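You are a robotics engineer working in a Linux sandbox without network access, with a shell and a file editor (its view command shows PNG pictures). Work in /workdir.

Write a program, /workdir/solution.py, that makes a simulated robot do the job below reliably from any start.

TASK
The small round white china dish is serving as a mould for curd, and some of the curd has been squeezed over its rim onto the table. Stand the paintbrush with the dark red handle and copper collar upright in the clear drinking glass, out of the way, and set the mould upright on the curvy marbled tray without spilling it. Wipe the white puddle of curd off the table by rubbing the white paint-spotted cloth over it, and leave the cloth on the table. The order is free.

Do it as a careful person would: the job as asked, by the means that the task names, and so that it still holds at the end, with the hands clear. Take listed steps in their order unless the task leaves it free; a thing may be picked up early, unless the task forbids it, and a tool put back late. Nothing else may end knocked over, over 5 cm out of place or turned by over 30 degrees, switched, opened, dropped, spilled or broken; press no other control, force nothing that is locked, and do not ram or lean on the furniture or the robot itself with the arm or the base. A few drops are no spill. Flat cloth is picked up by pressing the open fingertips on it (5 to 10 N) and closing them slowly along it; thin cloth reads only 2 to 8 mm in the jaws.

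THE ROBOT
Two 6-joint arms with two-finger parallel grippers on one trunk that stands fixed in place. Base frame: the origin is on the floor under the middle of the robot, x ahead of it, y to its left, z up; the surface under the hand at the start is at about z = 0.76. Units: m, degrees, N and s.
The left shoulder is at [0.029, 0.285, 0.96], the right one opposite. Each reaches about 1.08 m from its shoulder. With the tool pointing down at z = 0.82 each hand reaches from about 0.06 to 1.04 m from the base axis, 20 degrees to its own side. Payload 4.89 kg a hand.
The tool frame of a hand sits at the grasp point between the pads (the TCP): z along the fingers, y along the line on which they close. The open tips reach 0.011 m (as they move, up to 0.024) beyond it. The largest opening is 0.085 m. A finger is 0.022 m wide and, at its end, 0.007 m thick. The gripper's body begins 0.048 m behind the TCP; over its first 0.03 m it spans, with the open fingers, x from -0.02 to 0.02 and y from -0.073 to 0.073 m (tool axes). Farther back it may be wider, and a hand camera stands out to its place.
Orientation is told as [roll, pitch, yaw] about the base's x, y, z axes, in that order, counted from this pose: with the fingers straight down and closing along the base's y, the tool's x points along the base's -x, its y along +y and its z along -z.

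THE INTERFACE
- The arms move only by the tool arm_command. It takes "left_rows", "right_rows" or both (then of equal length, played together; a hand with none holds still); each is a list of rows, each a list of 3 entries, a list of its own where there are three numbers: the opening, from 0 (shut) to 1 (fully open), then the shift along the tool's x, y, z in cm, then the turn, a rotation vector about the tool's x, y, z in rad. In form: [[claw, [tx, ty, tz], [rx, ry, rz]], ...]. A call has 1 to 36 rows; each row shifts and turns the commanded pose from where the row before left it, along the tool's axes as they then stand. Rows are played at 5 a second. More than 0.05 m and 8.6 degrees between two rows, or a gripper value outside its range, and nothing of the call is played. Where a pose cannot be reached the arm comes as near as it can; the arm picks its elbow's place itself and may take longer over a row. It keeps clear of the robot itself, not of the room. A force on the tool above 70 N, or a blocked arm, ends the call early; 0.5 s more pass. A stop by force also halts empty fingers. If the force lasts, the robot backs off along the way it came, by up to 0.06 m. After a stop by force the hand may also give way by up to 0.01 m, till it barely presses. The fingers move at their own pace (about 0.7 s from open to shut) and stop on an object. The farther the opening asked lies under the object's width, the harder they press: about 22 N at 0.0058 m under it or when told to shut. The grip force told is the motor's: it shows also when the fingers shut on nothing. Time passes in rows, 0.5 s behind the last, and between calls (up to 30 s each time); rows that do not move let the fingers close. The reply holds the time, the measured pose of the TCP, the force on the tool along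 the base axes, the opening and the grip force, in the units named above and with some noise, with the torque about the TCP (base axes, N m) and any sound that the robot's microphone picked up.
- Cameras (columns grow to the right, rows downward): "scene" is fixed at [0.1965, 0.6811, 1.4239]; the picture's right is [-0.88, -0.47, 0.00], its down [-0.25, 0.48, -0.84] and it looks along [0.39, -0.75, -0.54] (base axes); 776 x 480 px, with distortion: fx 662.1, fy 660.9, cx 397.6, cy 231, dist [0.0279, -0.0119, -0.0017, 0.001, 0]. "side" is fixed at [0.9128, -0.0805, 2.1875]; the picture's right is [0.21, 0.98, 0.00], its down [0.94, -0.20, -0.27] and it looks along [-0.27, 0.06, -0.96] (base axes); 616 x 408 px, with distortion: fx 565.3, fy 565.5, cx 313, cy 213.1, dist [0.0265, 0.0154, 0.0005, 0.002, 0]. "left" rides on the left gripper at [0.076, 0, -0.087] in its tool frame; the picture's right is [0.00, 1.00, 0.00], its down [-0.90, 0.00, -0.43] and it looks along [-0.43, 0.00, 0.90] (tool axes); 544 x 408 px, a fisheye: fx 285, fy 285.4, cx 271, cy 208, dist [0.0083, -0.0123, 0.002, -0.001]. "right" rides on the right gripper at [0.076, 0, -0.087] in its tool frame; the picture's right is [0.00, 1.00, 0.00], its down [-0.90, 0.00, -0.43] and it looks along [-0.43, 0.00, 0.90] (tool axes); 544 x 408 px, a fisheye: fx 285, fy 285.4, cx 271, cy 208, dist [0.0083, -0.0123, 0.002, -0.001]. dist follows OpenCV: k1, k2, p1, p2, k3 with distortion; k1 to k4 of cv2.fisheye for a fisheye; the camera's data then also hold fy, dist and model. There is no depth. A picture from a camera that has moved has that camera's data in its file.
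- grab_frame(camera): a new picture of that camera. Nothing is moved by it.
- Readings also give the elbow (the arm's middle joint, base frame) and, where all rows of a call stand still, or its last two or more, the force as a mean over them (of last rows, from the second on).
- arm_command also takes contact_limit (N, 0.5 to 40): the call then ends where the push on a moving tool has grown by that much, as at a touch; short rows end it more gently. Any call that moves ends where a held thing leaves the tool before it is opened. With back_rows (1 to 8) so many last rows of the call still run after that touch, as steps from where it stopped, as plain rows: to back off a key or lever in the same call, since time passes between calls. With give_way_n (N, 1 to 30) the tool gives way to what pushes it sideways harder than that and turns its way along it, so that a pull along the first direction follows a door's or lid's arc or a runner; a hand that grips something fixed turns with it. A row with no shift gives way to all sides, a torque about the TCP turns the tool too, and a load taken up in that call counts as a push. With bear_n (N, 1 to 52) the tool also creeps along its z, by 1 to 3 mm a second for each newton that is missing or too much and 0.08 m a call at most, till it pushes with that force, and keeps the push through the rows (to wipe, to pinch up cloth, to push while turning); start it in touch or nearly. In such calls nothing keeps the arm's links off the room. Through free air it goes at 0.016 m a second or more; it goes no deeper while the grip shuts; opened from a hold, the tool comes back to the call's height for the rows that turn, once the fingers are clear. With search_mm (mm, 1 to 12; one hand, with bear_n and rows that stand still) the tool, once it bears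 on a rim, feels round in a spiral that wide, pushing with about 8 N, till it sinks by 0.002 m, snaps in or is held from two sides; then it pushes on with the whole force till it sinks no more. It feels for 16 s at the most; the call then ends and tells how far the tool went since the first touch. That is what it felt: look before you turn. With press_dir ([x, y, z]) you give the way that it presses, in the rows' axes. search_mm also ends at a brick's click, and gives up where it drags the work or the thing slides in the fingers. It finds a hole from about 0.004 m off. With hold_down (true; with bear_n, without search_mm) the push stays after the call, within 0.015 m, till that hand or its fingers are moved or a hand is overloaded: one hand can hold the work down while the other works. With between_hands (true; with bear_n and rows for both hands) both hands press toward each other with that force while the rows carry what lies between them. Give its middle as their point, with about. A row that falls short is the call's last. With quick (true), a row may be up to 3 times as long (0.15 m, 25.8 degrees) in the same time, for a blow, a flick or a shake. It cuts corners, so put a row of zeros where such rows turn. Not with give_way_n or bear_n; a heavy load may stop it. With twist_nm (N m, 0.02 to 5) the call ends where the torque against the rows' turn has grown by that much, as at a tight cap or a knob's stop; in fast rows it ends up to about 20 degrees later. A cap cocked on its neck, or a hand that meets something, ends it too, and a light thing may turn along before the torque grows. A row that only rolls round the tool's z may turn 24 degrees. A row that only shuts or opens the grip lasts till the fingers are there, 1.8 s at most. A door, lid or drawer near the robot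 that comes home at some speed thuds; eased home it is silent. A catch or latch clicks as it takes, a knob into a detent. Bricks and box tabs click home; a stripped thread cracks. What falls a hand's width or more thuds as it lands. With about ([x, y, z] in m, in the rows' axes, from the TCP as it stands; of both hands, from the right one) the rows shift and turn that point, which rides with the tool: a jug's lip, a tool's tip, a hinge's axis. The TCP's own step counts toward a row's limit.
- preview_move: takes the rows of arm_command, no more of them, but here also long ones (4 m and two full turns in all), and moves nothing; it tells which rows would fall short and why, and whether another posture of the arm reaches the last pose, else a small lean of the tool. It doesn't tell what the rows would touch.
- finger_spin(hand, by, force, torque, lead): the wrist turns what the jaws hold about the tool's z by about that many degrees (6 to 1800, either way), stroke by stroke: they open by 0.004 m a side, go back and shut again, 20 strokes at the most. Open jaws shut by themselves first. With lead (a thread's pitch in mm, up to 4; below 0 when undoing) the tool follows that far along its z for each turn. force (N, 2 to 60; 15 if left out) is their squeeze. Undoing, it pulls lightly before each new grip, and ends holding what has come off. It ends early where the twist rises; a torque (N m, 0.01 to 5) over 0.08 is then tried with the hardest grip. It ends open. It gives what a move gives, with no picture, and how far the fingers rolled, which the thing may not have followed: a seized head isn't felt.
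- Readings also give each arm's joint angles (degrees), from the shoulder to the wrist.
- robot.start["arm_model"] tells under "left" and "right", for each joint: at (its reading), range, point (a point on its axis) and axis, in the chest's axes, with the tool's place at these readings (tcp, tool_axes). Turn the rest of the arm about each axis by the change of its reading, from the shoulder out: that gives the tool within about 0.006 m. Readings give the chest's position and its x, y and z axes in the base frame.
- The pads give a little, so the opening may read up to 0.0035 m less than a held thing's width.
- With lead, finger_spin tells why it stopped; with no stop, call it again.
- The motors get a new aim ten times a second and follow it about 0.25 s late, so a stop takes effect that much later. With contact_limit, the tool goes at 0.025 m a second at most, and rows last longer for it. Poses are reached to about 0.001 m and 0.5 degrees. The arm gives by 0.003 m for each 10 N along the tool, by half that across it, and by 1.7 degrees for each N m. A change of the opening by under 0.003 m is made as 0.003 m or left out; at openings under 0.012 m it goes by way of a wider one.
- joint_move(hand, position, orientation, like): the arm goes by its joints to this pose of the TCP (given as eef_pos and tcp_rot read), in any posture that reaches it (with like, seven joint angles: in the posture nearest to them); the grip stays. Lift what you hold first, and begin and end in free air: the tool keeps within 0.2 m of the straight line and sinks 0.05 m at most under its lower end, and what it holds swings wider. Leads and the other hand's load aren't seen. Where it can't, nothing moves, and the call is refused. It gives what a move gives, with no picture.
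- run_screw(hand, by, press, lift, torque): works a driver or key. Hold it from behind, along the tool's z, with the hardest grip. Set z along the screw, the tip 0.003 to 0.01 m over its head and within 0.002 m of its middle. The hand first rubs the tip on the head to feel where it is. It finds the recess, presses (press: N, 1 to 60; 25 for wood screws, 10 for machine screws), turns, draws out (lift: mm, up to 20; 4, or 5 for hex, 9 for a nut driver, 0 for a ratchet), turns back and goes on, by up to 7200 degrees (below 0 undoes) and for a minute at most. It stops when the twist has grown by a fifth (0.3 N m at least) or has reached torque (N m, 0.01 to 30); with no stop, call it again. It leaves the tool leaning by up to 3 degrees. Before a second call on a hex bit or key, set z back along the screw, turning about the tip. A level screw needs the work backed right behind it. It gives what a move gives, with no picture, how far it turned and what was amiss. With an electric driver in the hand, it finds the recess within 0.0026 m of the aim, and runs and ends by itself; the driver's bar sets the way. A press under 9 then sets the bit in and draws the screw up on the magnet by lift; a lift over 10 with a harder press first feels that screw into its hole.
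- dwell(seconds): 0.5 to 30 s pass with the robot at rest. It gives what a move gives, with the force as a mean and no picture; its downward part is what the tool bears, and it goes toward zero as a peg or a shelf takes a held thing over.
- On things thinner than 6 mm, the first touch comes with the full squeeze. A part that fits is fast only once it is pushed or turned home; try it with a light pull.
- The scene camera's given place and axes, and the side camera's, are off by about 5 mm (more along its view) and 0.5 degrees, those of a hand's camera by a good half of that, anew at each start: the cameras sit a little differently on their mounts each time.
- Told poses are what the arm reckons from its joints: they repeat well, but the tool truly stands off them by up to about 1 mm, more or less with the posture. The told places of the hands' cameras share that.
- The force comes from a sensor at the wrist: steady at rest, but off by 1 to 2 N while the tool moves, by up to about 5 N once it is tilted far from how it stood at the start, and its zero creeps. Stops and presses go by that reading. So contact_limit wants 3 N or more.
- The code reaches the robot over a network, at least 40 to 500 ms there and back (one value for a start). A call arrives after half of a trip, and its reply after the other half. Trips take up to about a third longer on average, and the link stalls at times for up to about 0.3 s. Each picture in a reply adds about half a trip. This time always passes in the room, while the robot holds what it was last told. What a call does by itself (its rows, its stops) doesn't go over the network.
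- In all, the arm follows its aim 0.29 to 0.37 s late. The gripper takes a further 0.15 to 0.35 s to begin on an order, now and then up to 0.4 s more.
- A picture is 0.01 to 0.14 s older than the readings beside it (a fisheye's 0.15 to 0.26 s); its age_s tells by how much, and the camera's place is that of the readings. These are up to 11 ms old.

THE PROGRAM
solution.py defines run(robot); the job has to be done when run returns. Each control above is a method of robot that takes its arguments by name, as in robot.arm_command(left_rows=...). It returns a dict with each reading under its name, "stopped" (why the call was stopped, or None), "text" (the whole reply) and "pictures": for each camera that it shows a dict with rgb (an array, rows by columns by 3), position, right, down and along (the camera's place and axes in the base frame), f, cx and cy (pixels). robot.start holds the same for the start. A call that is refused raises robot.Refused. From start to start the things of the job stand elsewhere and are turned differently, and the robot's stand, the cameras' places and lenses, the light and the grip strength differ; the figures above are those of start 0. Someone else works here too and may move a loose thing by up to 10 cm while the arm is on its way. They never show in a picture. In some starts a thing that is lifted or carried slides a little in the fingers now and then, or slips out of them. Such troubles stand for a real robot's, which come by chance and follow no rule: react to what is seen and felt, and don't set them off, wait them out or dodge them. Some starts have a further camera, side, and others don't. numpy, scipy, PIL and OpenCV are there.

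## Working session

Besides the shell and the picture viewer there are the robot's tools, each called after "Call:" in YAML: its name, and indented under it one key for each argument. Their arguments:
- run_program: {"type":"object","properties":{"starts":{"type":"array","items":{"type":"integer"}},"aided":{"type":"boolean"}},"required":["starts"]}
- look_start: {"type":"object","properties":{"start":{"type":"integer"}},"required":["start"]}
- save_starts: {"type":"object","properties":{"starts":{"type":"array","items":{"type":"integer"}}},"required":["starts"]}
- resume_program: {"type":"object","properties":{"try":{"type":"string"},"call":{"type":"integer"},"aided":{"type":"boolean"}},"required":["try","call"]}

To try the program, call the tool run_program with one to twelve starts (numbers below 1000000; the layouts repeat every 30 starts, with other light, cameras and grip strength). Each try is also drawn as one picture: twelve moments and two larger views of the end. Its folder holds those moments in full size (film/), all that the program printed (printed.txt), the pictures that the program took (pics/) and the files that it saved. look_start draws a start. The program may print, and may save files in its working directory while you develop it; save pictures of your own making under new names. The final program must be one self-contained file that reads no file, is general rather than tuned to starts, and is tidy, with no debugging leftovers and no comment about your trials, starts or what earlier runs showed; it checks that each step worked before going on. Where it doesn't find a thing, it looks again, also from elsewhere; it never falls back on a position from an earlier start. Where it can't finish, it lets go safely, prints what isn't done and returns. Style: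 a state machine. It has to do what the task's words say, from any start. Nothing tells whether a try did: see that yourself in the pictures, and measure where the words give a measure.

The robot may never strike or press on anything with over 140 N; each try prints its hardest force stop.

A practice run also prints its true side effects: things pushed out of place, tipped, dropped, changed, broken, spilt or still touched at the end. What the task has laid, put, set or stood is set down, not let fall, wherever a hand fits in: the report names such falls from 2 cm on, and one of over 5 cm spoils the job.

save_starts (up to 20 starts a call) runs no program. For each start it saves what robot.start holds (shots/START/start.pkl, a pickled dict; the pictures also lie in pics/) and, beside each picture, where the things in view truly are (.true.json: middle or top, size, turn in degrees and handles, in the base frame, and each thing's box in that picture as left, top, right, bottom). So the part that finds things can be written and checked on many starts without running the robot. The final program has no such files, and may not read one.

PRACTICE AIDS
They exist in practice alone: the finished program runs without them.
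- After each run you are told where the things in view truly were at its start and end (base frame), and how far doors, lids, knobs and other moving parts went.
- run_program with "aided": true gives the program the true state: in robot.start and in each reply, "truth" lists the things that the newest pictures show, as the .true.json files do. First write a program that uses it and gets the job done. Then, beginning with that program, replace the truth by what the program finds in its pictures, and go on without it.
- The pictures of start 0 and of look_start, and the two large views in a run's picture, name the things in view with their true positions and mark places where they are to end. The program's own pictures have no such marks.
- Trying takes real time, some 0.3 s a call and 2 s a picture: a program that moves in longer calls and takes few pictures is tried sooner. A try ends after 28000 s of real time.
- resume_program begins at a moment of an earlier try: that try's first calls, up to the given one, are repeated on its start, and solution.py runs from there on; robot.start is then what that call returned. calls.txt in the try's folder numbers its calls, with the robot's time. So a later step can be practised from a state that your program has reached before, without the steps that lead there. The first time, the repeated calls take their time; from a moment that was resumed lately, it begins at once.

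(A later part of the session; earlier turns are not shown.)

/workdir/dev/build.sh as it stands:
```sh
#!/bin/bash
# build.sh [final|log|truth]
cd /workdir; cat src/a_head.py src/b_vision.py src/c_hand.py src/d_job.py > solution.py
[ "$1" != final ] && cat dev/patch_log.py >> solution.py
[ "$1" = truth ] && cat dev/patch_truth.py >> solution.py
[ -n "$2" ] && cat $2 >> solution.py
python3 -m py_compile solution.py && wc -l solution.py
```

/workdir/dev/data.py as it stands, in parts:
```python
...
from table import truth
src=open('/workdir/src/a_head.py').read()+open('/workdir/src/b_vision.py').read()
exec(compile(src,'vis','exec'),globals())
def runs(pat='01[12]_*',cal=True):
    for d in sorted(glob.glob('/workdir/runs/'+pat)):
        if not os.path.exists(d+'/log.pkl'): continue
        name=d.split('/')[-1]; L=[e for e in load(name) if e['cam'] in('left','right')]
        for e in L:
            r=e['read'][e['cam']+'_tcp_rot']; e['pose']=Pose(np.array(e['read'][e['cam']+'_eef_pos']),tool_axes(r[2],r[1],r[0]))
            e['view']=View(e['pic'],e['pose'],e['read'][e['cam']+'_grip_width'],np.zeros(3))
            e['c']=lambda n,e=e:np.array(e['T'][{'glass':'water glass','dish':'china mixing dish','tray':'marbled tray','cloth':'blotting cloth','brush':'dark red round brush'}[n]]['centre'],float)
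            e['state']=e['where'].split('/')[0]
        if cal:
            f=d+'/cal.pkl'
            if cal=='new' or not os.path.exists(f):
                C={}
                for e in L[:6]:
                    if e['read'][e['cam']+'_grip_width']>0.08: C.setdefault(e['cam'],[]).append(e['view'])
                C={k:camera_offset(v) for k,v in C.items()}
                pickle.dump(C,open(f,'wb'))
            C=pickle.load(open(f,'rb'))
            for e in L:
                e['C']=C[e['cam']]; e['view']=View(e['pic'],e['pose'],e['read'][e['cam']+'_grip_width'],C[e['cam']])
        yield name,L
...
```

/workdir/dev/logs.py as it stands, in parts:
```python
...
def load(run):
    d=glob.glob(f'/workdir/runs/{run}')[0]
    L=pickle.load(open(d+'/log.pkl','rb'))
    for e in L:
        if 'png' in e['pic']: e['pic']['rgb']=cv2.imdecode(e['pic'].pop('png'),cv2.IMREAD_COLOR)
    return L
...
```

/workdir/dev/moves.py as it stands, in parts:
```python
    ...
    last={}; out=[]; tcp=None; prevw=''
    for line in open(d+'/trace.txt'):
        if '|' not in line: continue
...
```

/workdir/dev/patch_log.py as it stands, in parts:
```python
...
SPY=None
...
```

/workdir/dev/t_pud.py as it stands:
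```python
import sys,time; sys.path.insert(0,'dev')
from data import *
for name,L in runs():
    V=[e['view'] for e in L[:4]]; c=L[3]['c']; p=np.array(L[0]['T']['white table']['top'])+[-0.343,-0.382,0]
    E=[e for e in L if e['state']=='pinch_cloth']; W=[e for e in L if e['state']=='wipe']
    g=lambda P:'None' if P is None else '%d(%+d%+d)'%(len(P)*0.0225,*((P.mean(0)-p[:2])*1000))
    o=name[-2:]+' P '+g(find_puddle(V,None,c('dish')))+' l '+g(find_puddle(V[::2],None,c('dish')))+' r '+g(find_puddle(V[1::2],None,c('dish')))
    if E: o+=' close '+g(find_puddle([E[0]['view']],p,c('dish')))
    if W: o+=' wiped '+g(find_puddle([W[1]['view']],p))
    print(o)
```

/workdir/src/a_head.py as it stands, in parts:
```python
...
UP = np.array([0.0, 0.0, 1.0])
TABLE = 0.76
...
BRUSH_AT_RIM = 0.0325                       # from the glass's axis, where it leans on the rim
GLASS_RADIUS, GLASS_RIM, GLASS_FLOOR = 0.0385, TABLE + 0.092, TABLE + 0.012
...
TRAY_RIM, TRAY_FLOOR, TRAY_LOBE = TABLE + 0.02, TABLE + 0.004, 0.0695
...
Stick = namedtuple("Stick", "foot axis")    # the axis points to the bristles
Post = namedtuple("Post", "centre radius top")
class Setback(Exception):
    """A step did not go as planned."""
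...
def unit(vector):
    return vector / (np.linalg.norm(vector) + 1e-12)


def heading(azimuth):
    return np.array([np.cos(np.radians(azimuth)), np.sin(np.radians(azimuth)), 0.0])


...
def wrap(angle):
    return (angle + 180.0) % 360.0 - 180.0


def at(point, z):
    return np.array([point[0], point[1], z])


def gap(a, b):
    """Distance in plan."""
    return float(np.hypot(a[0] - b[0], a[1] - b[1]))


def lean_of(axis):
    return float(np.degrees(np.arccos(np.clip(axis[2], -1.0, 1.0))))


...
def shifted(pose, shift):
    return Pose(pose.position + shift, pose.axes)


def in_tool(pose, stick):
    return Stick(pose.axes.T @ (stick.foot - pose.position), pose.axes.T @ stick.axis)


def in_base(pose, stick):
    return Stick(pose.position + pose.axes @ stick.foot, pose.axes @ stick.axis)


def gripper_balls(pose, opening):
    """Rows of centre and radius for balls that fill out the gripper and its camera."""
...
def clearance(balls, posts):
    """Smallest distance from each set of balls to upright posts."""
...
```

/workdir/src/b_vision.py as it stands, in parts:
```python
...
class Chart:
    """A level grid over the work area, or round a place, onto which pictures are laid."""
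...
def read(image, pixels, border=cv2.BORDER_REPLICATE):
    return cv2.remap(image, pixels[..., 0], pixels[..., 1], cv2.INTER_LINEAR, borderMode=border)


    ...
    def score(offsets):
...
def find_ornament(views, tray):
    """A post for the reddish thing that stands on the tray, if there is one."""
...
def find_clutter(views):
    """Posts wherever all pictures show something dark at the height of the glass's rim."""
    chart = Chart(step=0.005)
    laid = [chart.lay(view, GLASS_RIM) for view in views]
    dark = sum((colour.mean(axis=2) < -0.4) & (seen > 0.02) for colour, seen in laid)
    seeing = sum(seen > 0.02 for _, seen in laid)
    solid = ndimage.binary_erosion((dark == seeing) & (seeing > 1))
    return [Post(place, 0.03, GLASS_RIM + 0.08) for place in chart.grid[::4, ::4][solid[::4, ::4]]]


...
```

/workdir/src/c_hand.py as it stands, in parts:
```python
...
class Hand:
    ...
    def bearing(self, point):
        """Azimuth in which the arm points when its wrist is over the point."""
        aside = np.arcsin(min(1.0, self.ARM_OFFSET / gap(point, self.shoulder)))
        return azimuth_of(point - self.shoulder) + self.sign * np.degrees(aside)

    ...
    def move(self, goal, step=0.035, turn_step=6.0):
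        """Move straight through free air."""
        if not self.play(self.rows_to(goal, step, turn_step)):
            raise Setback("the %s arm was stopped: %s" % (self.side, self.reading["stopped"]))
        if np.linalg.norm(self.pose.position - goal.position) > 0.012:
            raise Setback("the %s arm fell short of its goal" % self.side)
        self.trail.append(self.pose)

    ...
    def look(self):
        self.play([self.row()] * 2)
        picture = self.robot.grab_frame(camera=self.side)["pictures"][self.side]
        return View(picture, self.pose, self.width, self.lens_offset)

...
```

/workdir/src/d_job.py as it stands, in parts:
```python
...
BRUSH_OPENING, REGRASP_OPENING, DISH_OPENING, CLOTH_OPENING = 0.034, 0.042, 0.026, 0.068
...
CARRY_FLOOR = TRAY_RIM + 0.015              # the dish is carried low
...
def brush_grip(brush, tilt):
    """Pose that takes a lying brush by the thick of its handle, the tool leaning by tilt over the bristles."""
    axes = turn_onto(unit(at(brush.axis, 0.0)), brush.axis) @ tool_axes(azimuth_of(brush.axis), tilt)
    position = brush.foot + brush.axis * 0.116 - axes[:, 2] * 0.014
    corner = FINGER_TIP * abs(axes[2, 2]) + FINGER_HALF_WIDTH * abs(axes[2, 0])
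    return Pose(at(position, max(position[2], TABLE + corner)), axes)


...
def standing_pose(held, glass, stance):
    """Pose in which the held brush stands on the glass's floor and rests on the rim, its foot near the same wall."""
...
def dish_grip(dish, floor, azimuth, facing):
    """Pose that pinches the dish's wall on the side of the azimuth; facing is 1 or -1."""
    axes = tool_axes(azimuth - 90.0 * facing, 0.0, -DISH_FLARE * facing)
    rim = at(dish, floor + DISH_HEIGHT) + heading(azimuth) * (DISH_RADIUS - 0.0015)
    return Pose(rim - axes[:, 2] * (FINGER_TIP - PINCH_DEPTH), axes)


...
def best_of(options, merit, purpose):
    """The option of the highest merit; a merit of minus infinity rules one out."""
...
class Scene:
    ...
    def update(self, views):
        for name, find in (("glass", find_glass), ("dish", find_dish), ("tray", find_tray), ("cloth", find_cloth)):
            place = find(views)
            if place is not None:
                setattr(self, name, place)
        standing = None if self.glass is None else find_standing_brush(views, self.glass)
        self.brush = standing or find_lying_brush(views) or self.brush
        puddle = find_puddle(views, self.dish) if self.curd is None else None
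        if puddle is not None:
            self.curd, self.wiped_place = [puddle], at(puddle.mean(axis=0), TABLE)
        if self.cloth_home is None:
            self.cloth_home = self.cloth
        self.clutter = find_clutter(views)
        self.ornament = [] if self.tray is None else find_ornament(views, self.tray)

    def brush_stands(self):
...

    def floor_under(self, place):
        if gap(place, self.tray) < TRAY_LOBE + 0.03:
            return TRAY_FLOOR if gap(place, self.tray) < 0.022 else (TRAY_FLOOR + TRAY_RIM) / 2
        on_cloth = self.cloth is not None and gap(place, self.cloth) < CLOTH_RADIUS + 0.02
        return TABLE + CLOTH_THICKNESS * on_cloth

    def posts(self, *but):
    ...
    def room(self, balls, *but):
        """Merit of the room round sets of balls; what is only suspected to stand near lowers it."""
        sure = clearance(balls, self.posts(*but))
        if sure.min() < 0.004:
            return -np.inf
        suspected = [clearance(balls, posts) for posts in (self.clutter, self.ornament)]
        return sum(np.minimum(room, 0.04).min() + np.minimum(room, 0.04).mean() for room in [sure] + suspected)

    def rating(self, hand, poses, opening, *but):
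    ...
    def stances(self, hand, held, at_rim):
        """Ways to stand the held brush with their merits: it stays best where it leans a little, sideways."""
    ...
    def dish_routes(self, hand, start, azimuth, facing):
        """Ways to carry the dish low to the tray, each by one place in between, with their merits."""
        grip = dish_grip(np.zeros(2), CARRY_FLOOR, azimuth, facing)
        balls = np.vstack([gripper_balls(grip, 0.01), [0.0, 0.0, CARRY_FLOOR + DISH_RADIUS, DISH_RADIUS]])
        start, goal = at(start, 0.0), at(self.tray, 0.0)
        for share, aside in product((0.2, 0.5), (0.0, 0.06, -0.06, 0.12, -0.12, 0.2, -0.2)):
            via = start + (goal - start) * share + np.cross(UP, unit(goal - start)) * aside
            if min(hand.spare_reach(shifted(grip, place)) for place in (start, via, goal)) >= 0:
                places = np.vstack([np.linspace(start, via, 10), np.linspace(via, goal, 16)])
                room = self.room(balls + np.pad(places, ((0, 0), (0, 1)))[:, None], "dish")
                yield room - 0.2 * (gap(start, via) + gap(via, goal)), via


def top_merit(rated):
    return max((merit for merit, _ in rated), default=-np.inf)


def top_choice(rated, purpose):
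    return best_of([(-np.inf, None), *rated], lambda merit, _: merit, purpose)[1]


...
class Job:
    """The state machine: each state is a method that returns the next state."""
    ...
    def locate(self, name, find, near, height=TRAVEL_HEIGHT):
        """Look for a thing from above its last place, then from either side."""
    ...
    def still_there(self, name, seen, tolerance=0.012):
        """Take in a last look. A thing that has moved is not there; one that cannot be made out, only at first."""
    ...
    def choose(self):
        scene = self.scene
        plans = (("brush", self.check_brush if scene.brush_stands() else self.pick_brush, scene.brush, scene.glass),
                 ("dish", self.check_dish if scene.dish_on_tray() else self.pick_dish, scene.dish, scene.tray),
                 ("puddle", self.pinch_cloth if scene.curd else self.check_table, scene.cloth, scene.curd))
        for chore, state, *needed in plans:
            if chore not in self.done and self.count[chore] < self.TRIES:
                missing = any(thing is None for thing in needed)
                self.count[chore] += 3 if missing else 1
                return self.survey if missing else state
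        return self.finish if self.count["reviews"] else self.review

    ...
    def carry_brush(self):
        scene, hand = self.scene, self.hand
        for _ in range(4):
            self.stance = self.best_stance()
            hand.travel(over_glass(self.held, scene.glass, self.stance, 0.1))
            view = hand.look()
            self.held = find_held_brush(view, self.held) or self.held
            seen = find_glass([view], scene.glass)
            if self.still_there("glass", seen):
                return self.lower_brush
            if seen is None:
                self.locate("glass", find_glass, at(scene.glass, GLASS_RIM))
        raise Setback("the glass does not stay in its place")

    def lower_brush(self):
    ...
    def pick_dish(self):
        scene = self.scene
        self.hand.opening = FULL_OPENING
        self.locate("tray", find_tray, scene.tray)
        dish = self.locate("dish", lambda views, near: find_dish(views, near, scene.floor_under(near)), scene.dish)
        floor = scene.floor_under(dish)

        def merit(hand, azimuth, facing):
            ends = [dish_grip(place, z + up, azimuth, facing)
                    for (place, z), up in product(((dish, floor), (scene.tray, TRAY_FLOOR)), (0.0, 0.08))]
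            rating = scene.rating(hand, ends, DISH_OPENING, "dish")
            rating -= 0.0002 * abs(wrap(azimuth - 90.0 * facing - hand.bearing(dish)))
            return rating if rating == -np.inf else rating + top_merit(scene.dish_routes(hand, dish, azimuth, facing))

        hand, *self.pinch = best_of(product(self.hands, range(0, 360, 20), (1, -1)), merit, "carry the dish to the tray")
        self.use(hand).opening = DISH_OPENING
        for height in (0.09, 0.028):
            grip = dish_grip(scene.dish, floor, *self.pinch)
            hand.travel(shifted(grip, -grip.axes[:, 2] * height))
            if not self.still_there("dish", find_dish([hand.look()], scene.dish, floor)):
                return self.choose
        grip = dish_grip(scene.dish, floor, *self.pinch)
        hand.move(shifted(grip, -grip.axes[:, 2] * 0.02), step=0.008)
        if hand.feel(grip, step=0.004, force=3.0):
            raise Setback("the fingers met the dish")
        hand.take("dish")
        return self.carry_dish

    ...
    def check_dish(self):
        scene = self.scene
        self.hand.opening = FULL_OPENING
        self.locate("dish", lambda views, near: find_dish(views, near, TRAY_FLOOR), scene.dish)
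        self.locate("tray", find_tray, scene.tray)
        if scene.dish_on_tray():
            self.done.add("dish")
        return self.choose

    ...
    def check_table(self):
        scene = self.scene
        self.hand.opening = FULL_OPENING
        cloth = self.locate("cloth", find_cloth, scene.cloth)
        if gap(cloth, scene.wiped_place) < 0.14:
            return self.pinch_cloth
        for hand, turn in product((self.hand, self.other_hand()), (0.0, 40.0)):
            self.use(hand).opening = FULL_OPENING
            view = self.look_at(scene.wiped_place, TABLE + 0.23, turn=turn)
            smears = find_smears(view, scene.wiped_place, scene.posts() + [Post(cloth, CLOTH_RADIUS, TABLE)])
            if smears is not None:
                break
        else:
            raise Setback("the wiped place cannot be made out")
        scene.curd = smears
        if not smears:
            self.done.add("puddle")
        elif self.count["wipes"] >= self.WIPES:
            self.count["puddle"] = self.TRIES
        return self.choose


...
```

```bash
cd /workdir && python3 - <<'E'
s=open('src/d_job.py').read()
def rep(a,b):
    global s
    assert s.count(a)==1,(s.count(a),a)
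    s=s.replace(a,b)
rep('''        for name, find in (("glass", find_glass), ("dish", find_dish), ("tray", find_tray), ("cloth", find_cloth)):
''','''        for name, find in (("glass", find_glass), ("dish", find_dish), ("tray", self.find_tray), ("cloth", find_cloth)):
''')
rep('''        if self.cloth_home is None:
            self.cloth_home = self.cloth
        self.clutter = find_clutter(views)
        self.ornament = [] if self.tray is None else find_ornament(views, self.tray)
''','''        if self.cloth_home is None and self.cloth is not None and self.curd:
            away = self.cloth - self.wiped_place
            self.cloth_home = self.wiped_place + unit(away) * max(0.2, np.linalg.norm(away))
        self.clutter = find_clutter(views)

    def find_tray(self, views, near=None):
        tray = find_tray(views, near)
        if tray is not None:
            self.ornament = find_ornament(views, tray)
        return tray

    def find_dish(self, views, near):
        return find_dish(views, near, self.floor_under(near))
''')
rep('''    def floor_under(self, place):''','''    def cloth_is_needed(self):
        """Curd is left, or the cloth lies where it would hide some."""
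        return self.curd != [] or self.cloth is None or gap(self.cloth, self.wiped_place) < 0.14

    def floor_under(self, place):''')
rep('''        suspected = [clearance(balls, posts) for posts in (self.clutter, self.ornament)]
        return sum(np.minimum(room, 0.04).min() + np.minimum(room, 0.04).mean() for room in [sure] + suspected)
''','''        rooms = np.minimum([sure, clearance(balls, self.clutter), clearance(balls, self.ornament)], 0.04)
        return (rooms.min(axis=1) + rooms.mean(axis=1)) @ [1.5, 0.7, 1.0]
''')
rep("np.linspace(start, via, 10), np.linspace","np.linspace(start, via, 10)[1:], np.linspace")
rep('''self.pinch_cloth if scene.curd else self.check_table, scene.cloth, scene.curd))''','''self.pinch_cloth if scene.cloth_is_needed() else self.check_table, scene.cloth, scene.curd))''')
rep('''        self.locate("tray", find_tray, scene.tray)
        dish = self.locate("dish", lambda views, near: find_dish(views, near, scene.floor_under(near)), scene.dish)
''','''        self.locate("tray", scene.find_tray, scene.tray)
        dish = self.locate("dish", scene.find_dish, scene.dish)
''')
rep('''find_dish([hand.look()], scene.dish, floor))''','''scene.find_dish([hand.look()], scene.dish))''')
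rep('''        self.locate("dish", lambda views, near: find_dish(views, near, TRAY_FLOOR), scene.dish)
        self.locate("tray", find_tray, scene.tray)
''','''        self.locate("dish", scene.find_dish, scene.dish)
        self.locate("tray", scene.find_tray, scene.tray)
''')
rep('''        for _ in range(4):
            if gap(place, scene.tray) > 0.12:
                via = top_choice(scene.dish_routes(hand, place, *self.pinch), "carry the dish to the tray")
                hand.move(dish_grip(via, CARRY_FLOOR, *self.pinch), step=0.018)
            place = scene.tray
            hand.move(dish_grip(place, CARRY_FLOOR, *self.pinch), step=0.018)
            if self.still_there("tray", find_tray([hand.look()], scene.tray)):
                return self.set_dish
            if self.misses["tray"]:
                break
        raise Setback("the tray is not under the dish")
''','''        if gap(place, scene.tray) > 0.15:
            via = top_choice(scene.dish_routes(hand, place, *self.pinch), "carry the dish to the tray")
            near = scene.tray + unit(at(via - scene.tray, 0.0)) * min(0.12, gap(via, scene.tray))
            for place in (via, near):
                hand.move(dish_grip(place, CARRY_FLOOR, *self.pinch), step=0.018)
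            seen = find_tray([hand.look()], scene.tray)
            scene.tray = scene.tray if seen is None else seen
        for _ in range(3):
            hand.move(dish_grip(scene.tray, CARRY_FLOOR, *self.pinch), step=0.018)
            if self.still_there("tray", find_tray([hand.look()], scene.tray)):
                return self.set_dish
            if self.misses["tray"]:
                break
        raise Setback("the tray is not under the dish")
''')
rep('''        if gap(cloth, scene.wiped_place) < 0.14:
            return self.pinch_cloth
''','''        if scene.cloth_is_needed():
            return self.choose
''')
open('src/d_job.py','w').write(s)
s=open('src/b_vision.py').read()
rep('''    solid = ndimage.binary_erosion((dark == seeing) & (seeing > 1))
    return [Post(place, 0.03, GLASS_RIM + 0.08) for place in chart.grid[::4, ::4][solid[::4, ::4]]]
''','''    solid = ndimage.binary_erosion((dark == seeing) & (seeing > 1))[::3, ::3]
    outline = solid & ~ndimage.binary_erosion(solid)
    return [Post(place, 0.03, GLASS_RIM + 0.08) for place in chart.grid[::3, ::3][outline]]
''')
open('src/b_vision.py','w').write(s)
E
sed -i "s/find_puddle(V,None,c('dish'))/find_puddle(V,c('dish'))/; s/\],None,c('dish'))/],c('dish'))/g; /if E: o+=/d; /if W: o+=/d" dev/t_pud.py; python3 dev/t_pud.py
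cat > dev/t_plan.py <<'E'
import sys,time,pickle,json,glob,numpy as np
sys.path[:0]=['/workdir']
exec(''.join(open('/workdir/src/'+f).read() for f in ('a_head.py','b_vision.py','c_hand.py','d_job.py')))
class R: pass
rng=np.random.default_rng(int(sys.argv[1]) if len(sys.argv)>1 else 0); MOVE=len(sys.argv)>1
for n in range(30):
    r=R(); r.start=pickle.load(open(f'/workdir/shots/{n}/start.pkl','rb')); T={}
    for f in glob.glob(f'/workdir/shots/{n}/pics/*.true.json'):
        j=json.load(open(f))
        for t in (j if isinstance(j,list) else j.get('things',j.get('truth'))): T[t['name']]=t
    tab=np.array(T['white table']['top']); J=Job(r); S=J.scene
    if 'water glass' not in T or 'china mixing dish' not in T: print(n,'missing'); continue
    S.glass=np.array(T['water glass']['centre']); S.dish=np.array(T['china mixing dish']['centre'])
    S.tray=tab+[0.03,-0.184,0]; S.ornament=[Post(tab+[0.105,-0.192,0],0.034,0.82)]; S.clutter=[Post(tab+[0.115,-0.645,0],0.05,0.93)]
    if MOVE:
        for k in ('glass','dish'):
            for _ in range(99):
                p=getattr(S,k)+heading(rng.uniform(0,360))*0.1; o=S.dish if k=='glass' else S.glass
                if gap(p,o)>0.09 and gap(p,S.tray)>0.13 and gap(p,S.clutter[0].centre)>0.1: setattr(S,k,p); break
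    brush=Stick(tab+[0.021,-0.188-0.0885,0.022],np.array([0,1.,0])); t0=time.time(); o='%2d'%n
    def merit(hand, tilt):
        grip = brush_grip(brush, tilt)
        return S.rating(hand, [grip, shifted(grip, UP * 0.1)], BRUSH_OPENING, "brush")+ top_merit(S.stances(hand, in_tool(grip, brush), BRUSH_AT_RIM)) + 0.004 * tilt
    try:
        h,tilt=best_of(product(J.hands,(45.,37.,30.,22.)),merit,'brush'); held=in_tool(brush_grip(brush,tilt),brush)
        st=top_choice(S.stances(h,held,0.0345),'stand'); o+=' %s %d az%d side%d lean%d'%(h.side,tilt,*st[:3])
        S.brush=in_base(standing_pose(held,S.glass,st),held)
        def merit(hand, azimuth, facing):
            ends = [dish_grip(place, z + up, azimuth, facing) for (place, z), up in product(((S.dish, TABLE), (S.tray, TRAY_FLOOR)), (0.0, 0.08))]
            rating = S.rating(hand, ends, DISH_OPENING, "dish")-0.0002 * abs(wrap(azimuth - 90.0 * facing - hand.bearing(S.dish)))
            return rating if rating == -np.inf else rating + top_merit(S.dish_routes(hand, S.dish, azimuth, facing))
        h,az,fa=best_of(product(J.hands,range(0,360,20),(1,-1)),merit,'dish'); via=top_choice(S.dish_routes(h,S.dish,az,fa),'route')
        P=np.vstack([np.linspace(at(S.dish,0),via,30),np.linspace(via,at(S.tray,0),30)]); g=dish_grip(np.zeros(2),CARRY_FLOOR,az,fa)
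        o+=' | %s az%d f%d detour %.2f dishgap %.3f gripgap %.3f candle %.3f'%(h.side,az,fa,gap(S.dish,via)+gap(via,S.tray)-gap(S.dish,S.tray),min(gap(p,S.glass) for p in P)-0.0805,min(clearance(gripper_balls(shifted(g,p),0.01),S.posts('dish')) for p in P),clearance(gripper_balls(dish_grip(S.tray,TRAY_FLOOR,az,fa),0.018),S.ornament))
    except Setback as e: o+=' '+str(e)
    print(o,'%.1fs'%(time.time()-t0))
E
python3 dev/t_plan.py
```

```text
31 P 42(-1+0) l 42(-2-1) r 42(+0+0)
34 P 40(+0+0) l 40(+0+0) r 41(+0+0)
30 P 42(+0+0) l 42(+0+0) r 43(+0+0)
32 P 44(+0+0) l 42(+0+2) r 43(-1+0)
33 P 42(+0+0) l 28(-5-2) r 43(-1+0)
35 P 42(+1-1) l 40(+1+0) r 42(+0-1)
36 P 42(+0+0) l 41(-1+1) r 42(+0+0)
37 P 42(+0+1) l 41(-2+2) r 35(-3+4)
38 P 41(-1+0) l None r 42(-1+0)
39 P 40(+0+0) l 39(+0+1) r 40(+0+0)
40 P 42(+0-1) l 19(-12-7) r 42(+0-2)
41 P 41(+0-2) l 40(+2-2) r 41(+0-2)
42 P 40(+0+0) l 41(+0+0) r None
43 P 42(+0-1) l None r 42(+0-1)
 0 left 45 az-38 side90 lean6 | left az200 f-1 detour 0.16 dishgap 0.024 gripgap 0.070 candle 0.048 0.3s
 1 left 45 az-18 side90 lean6 | left az220 f-1 detour 0.01 dishgap 0.048 gripgap 0.064 candle 0.045 0.3s
 2 left 45 az-21 side90 lean6 | left az220 f-1 detour 0.00 dishgap 0.156 gripgap 0.170 candle 0.045 0.4s
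 3 left 45 az-29 side90 lean6 | left az220 f-1 detour 0.00 dishgap 0.204 gripgap 0.216 candle 0.045 0.4s
 4 left 45 az-19 side90 lean6 | left az120 f1 detour 0.00 dishgap 0.134 gripgap 0.172 candle 0.044 0.3s
 5 left 45 az-38 side90 lean6 | left az220 f-1 detour 0.00 dishgap 0.095 gripgap 0.102 candle 0.045 0.3s
 6 left 45 az-29 side90 lean6 | left az160 f-1 detour 0.00 dishgap 0.128 gripgap 0.170 candle 0.049 0.3s
 7 left 45 az-20 side90 lean6 | left az220 f-1 detour -0.00 dishgap 0.103 gripgap 0.130 candle 0.045 0.4s
 8 left 45 az-24 side90 lean6 | left az200 f-1 detour 0.00 dishgap 0.152 gripgap 0.181 candle 0.048 0.3s
 9 left 45 az-43 side90 lean6 | left az180 f-1 detour 0.00 dishgap 0.074 gripgap 0.115 candle 0.049 0.4s
10 left 45 az-26 side90 lean6 | left az200 f-1 detour 0.00 dishgap 0.115 gripgap 0.146 candle 0.048 0.3s
11 left 45 az-34 side90 lean6 | left az220 f-1 detour 0.00 dishgap 0.227 gripgap 0.231 candle 0.045 0.3s
12 left 45 az-28 side90 lean6 | left az180 f-1 detour 0.01 dishgap 0.076 gripgap 0.115 candle 0.049 0.3s
13 left 45 az-24 side90 lean6 | left az200 f-1 detour 0.00 dishgap 0.079 gripgap 0.115 candle 0.048 0.3s
14 left 45 az-36 side90 lean6 | left az220 f-1 detour -0.00 dishgap 0.078 gripgap 0.103 candle 0.045 0.4s
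15 left 45 az-21 side90 lean6 | left az220 f-1 detour 0.00 dishgap 0.094 gripgap 0.104 candle 0.045 0.4s
16 left 45 az-29 side90 lean6 | left az200 f-1 detour 0.00 dishgap 0.180 gripgap 0.213 candle 0.048 0.3s
17 left 45 az-25 side90 lean6 | left az220 f-1 detour -0.00 dishgap 0.198 gripgap 0.184 candle 0.045 0.4s
18 left 45 az-38 side90 lean6 | left az180 f-1 detour 0.00 dishgap 0.086 gripgap 0.123 candle 0.049 0.3s
19 left 45 az-19 side90 lean6 | left az220 f-1 detour -0.00 dishgap 0.044 gripgap 0.055 candle 0.045 0.3s
20 left 45 az-24 side90 lean6 | left az220 f-1 detour 0.00 dishgap 0.053 gripgap 0.065 candle 0.045 0.4s
21 left 45 az-17 side90 lean6 | left az220 f-1 detour -0.00 dishgap 0.168 gripgap 0.195 candle 0.045 0.4s
22 left 45 az-37 side90 lean6 | left az200 f-1 detour -0.00 dishgap 0.047 gripgap 0.084 candle 0.048 0.3s
23 left 45 az-23 side90 lean6 | left az200 f-1 detour -0.00 dishgap 0.136 gripgap 0.165 candle 0.048 0.4s
24 left 45 az-17 side90 lean6 | left az220 f-1 detour -0.00 dishgap 0.085 gripgap 0.114 candle 0.045 0.3s
25 left 45 az-23 side90 lean6 | left az180 f-1 detour 0.00 dishgap 0.100 gripgap 0.139 candle 0.049 0.3s
26 left 45 az-16 side90 lean6 | left az200 f-1 detour 0.00 dishgap 0.167 gripgap 0.200 candle 0.048 0.3s
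27 left 45 az-33 side90 lean6 | left az220 f-1 detour 0.00 dishgap 0.190 gripgap 0.202 candle 0.045 0.3s
28 left 45 az-30 side90 lean6 | left az200 f-1 detour -0.00 dishgap 0.060 gripgap 0.095 candle 0.048 0.3s
29 left 45 az-30 side90 lean6 | left az220 f-1 detour 0.00 dishgap 0.193 gripgap 0.198 candle 0.045 0.3s
```

```bash
cd /workdir && python3 dev/t_plan.py 1 | awk '{print}' | grep -c "no way"; python3 dev/t_plan.py 2 | grep "no way\|right"; cat >> dev/patch_log.py <<'E'
def _t(n):
    t=SPY.T.get(n); return None if t is None else np.array(t['centre'],float)
_BEST=[0]
_peak0,_search0=Chart.peak,search
def _peak(self,score,least): _BEST[0]=max(_BEST[0],float(score.max())); return _peak0(self,score,least)
def search(*a,**k):
    r=_search0(*a,**k); _BEST[0]=max(_BEST[0],r[1]); return r
Chart.peak=_peak
def _wrap(name,describe):
    f=globals()[name]
    def g(*a,**k):
        _BEST[0]=0; r=f(*a,**k)
        try: d='None' if r is None else describe(r,*a)
        except Exception as e: d='?'
        SPY.f.write('   SEE %s %s s%.3f\n'%(name[5:],d,_BEST[0])); return r
    globals()[name]=g
def _e(p,n,k=2):
    t=_t(n); return str(np.round(p[:k],3)) if t is None else 'err'+str(np.round((p-t)[:k]*1000).astype(int))
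def _b(b): return _e(b.foot+b.axis*0.0885,'dark red round brush',3)+' lean %.0f/%s'%(lean_of(b.axis),SPY.T.get('dark red round brush',{}).get('tilt'))
_wrap('find_glass',lambda r,*a:_e(r,'water glass'))
_wrap('find_dish',lambda r,*a:_e(r,'china mixing dish'))
_wrap('find_cloth',lambda r,*a:_e(r,'blotting cloth'))
_wrap('find_tray',lambda r,*a:_e(r+heading(SPY.T['marbled tray']['yaw']+90)*0.046 if 'marbled tray' in SPY.T else r,'marbled tray'))
_wrap('find_lying_brush',lambda r,*a:_b(r))
_wrap('find_standing_brush',lambda r,*a:_b(r))
_wrap('find_held_brush',lambda r,v,h:_b(in_base(v.pose,r))+' d%s'%np.round((r.foot-h.foot)*1000))
_wrap('find_puddle',lambda r,*a:'%d %s'%(len(r)*0.0225,np.round(r.mean(0),3)))
_wrap('find_smears',lambda r,v,m,p:str([(int(len(s)*0.5625),*np.round((s.mean(0)-m[:2])*1000).astype(int).tolist()) for s in r]))
E
cat > dev/var_wipe.py <<'E'
_spiral=spiral
def spiral(radius):
    v=int(abs(SPY.start['left_eef_pos'][0])*1e4)%3
    SPY.f.write('   SEE variant %d r%.3f\n'%(v,radius))
    if v==0: return _spiral(radius)
    if v==1: return _spiral(radius*0.6,0.002)
    return _spiral(radius,0.0035)
E
cat > dev/rep.py <<'E'
import sys,glob,re
# rep.py RUN [keys]: compact report of what was seen
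keys=sys.argv[2:]
for d in sorted(glob.glob('/workdir/runs/'+sys.argv[1]+'*')):
    try: L=open(d+'/trace.txt').read().split('\n')
    except: continue
    out=[];st=''
    for l in L:
        if l.startswith('   SEE'):
            t=l[7:].replace('_brush','').replace('err','')
            if not keys or any(k in t or k in st for k in keys): out.append(re.sub(r'\[ +','[',re.sub(' +',' ',t)))
        elif l and l[0].isdigit():
            s=l.split()[1].split('/')[0]
            if s!=st and (not keys or 'states' in keys): out.append('<%s %s>'%(l.split()[0],s))
            st=s
    print(d.split('/')[-1],'; '.join(out))
E
dev/build.sh log dev/var_wipe.py
```

```text
2
1313 solution.py
```

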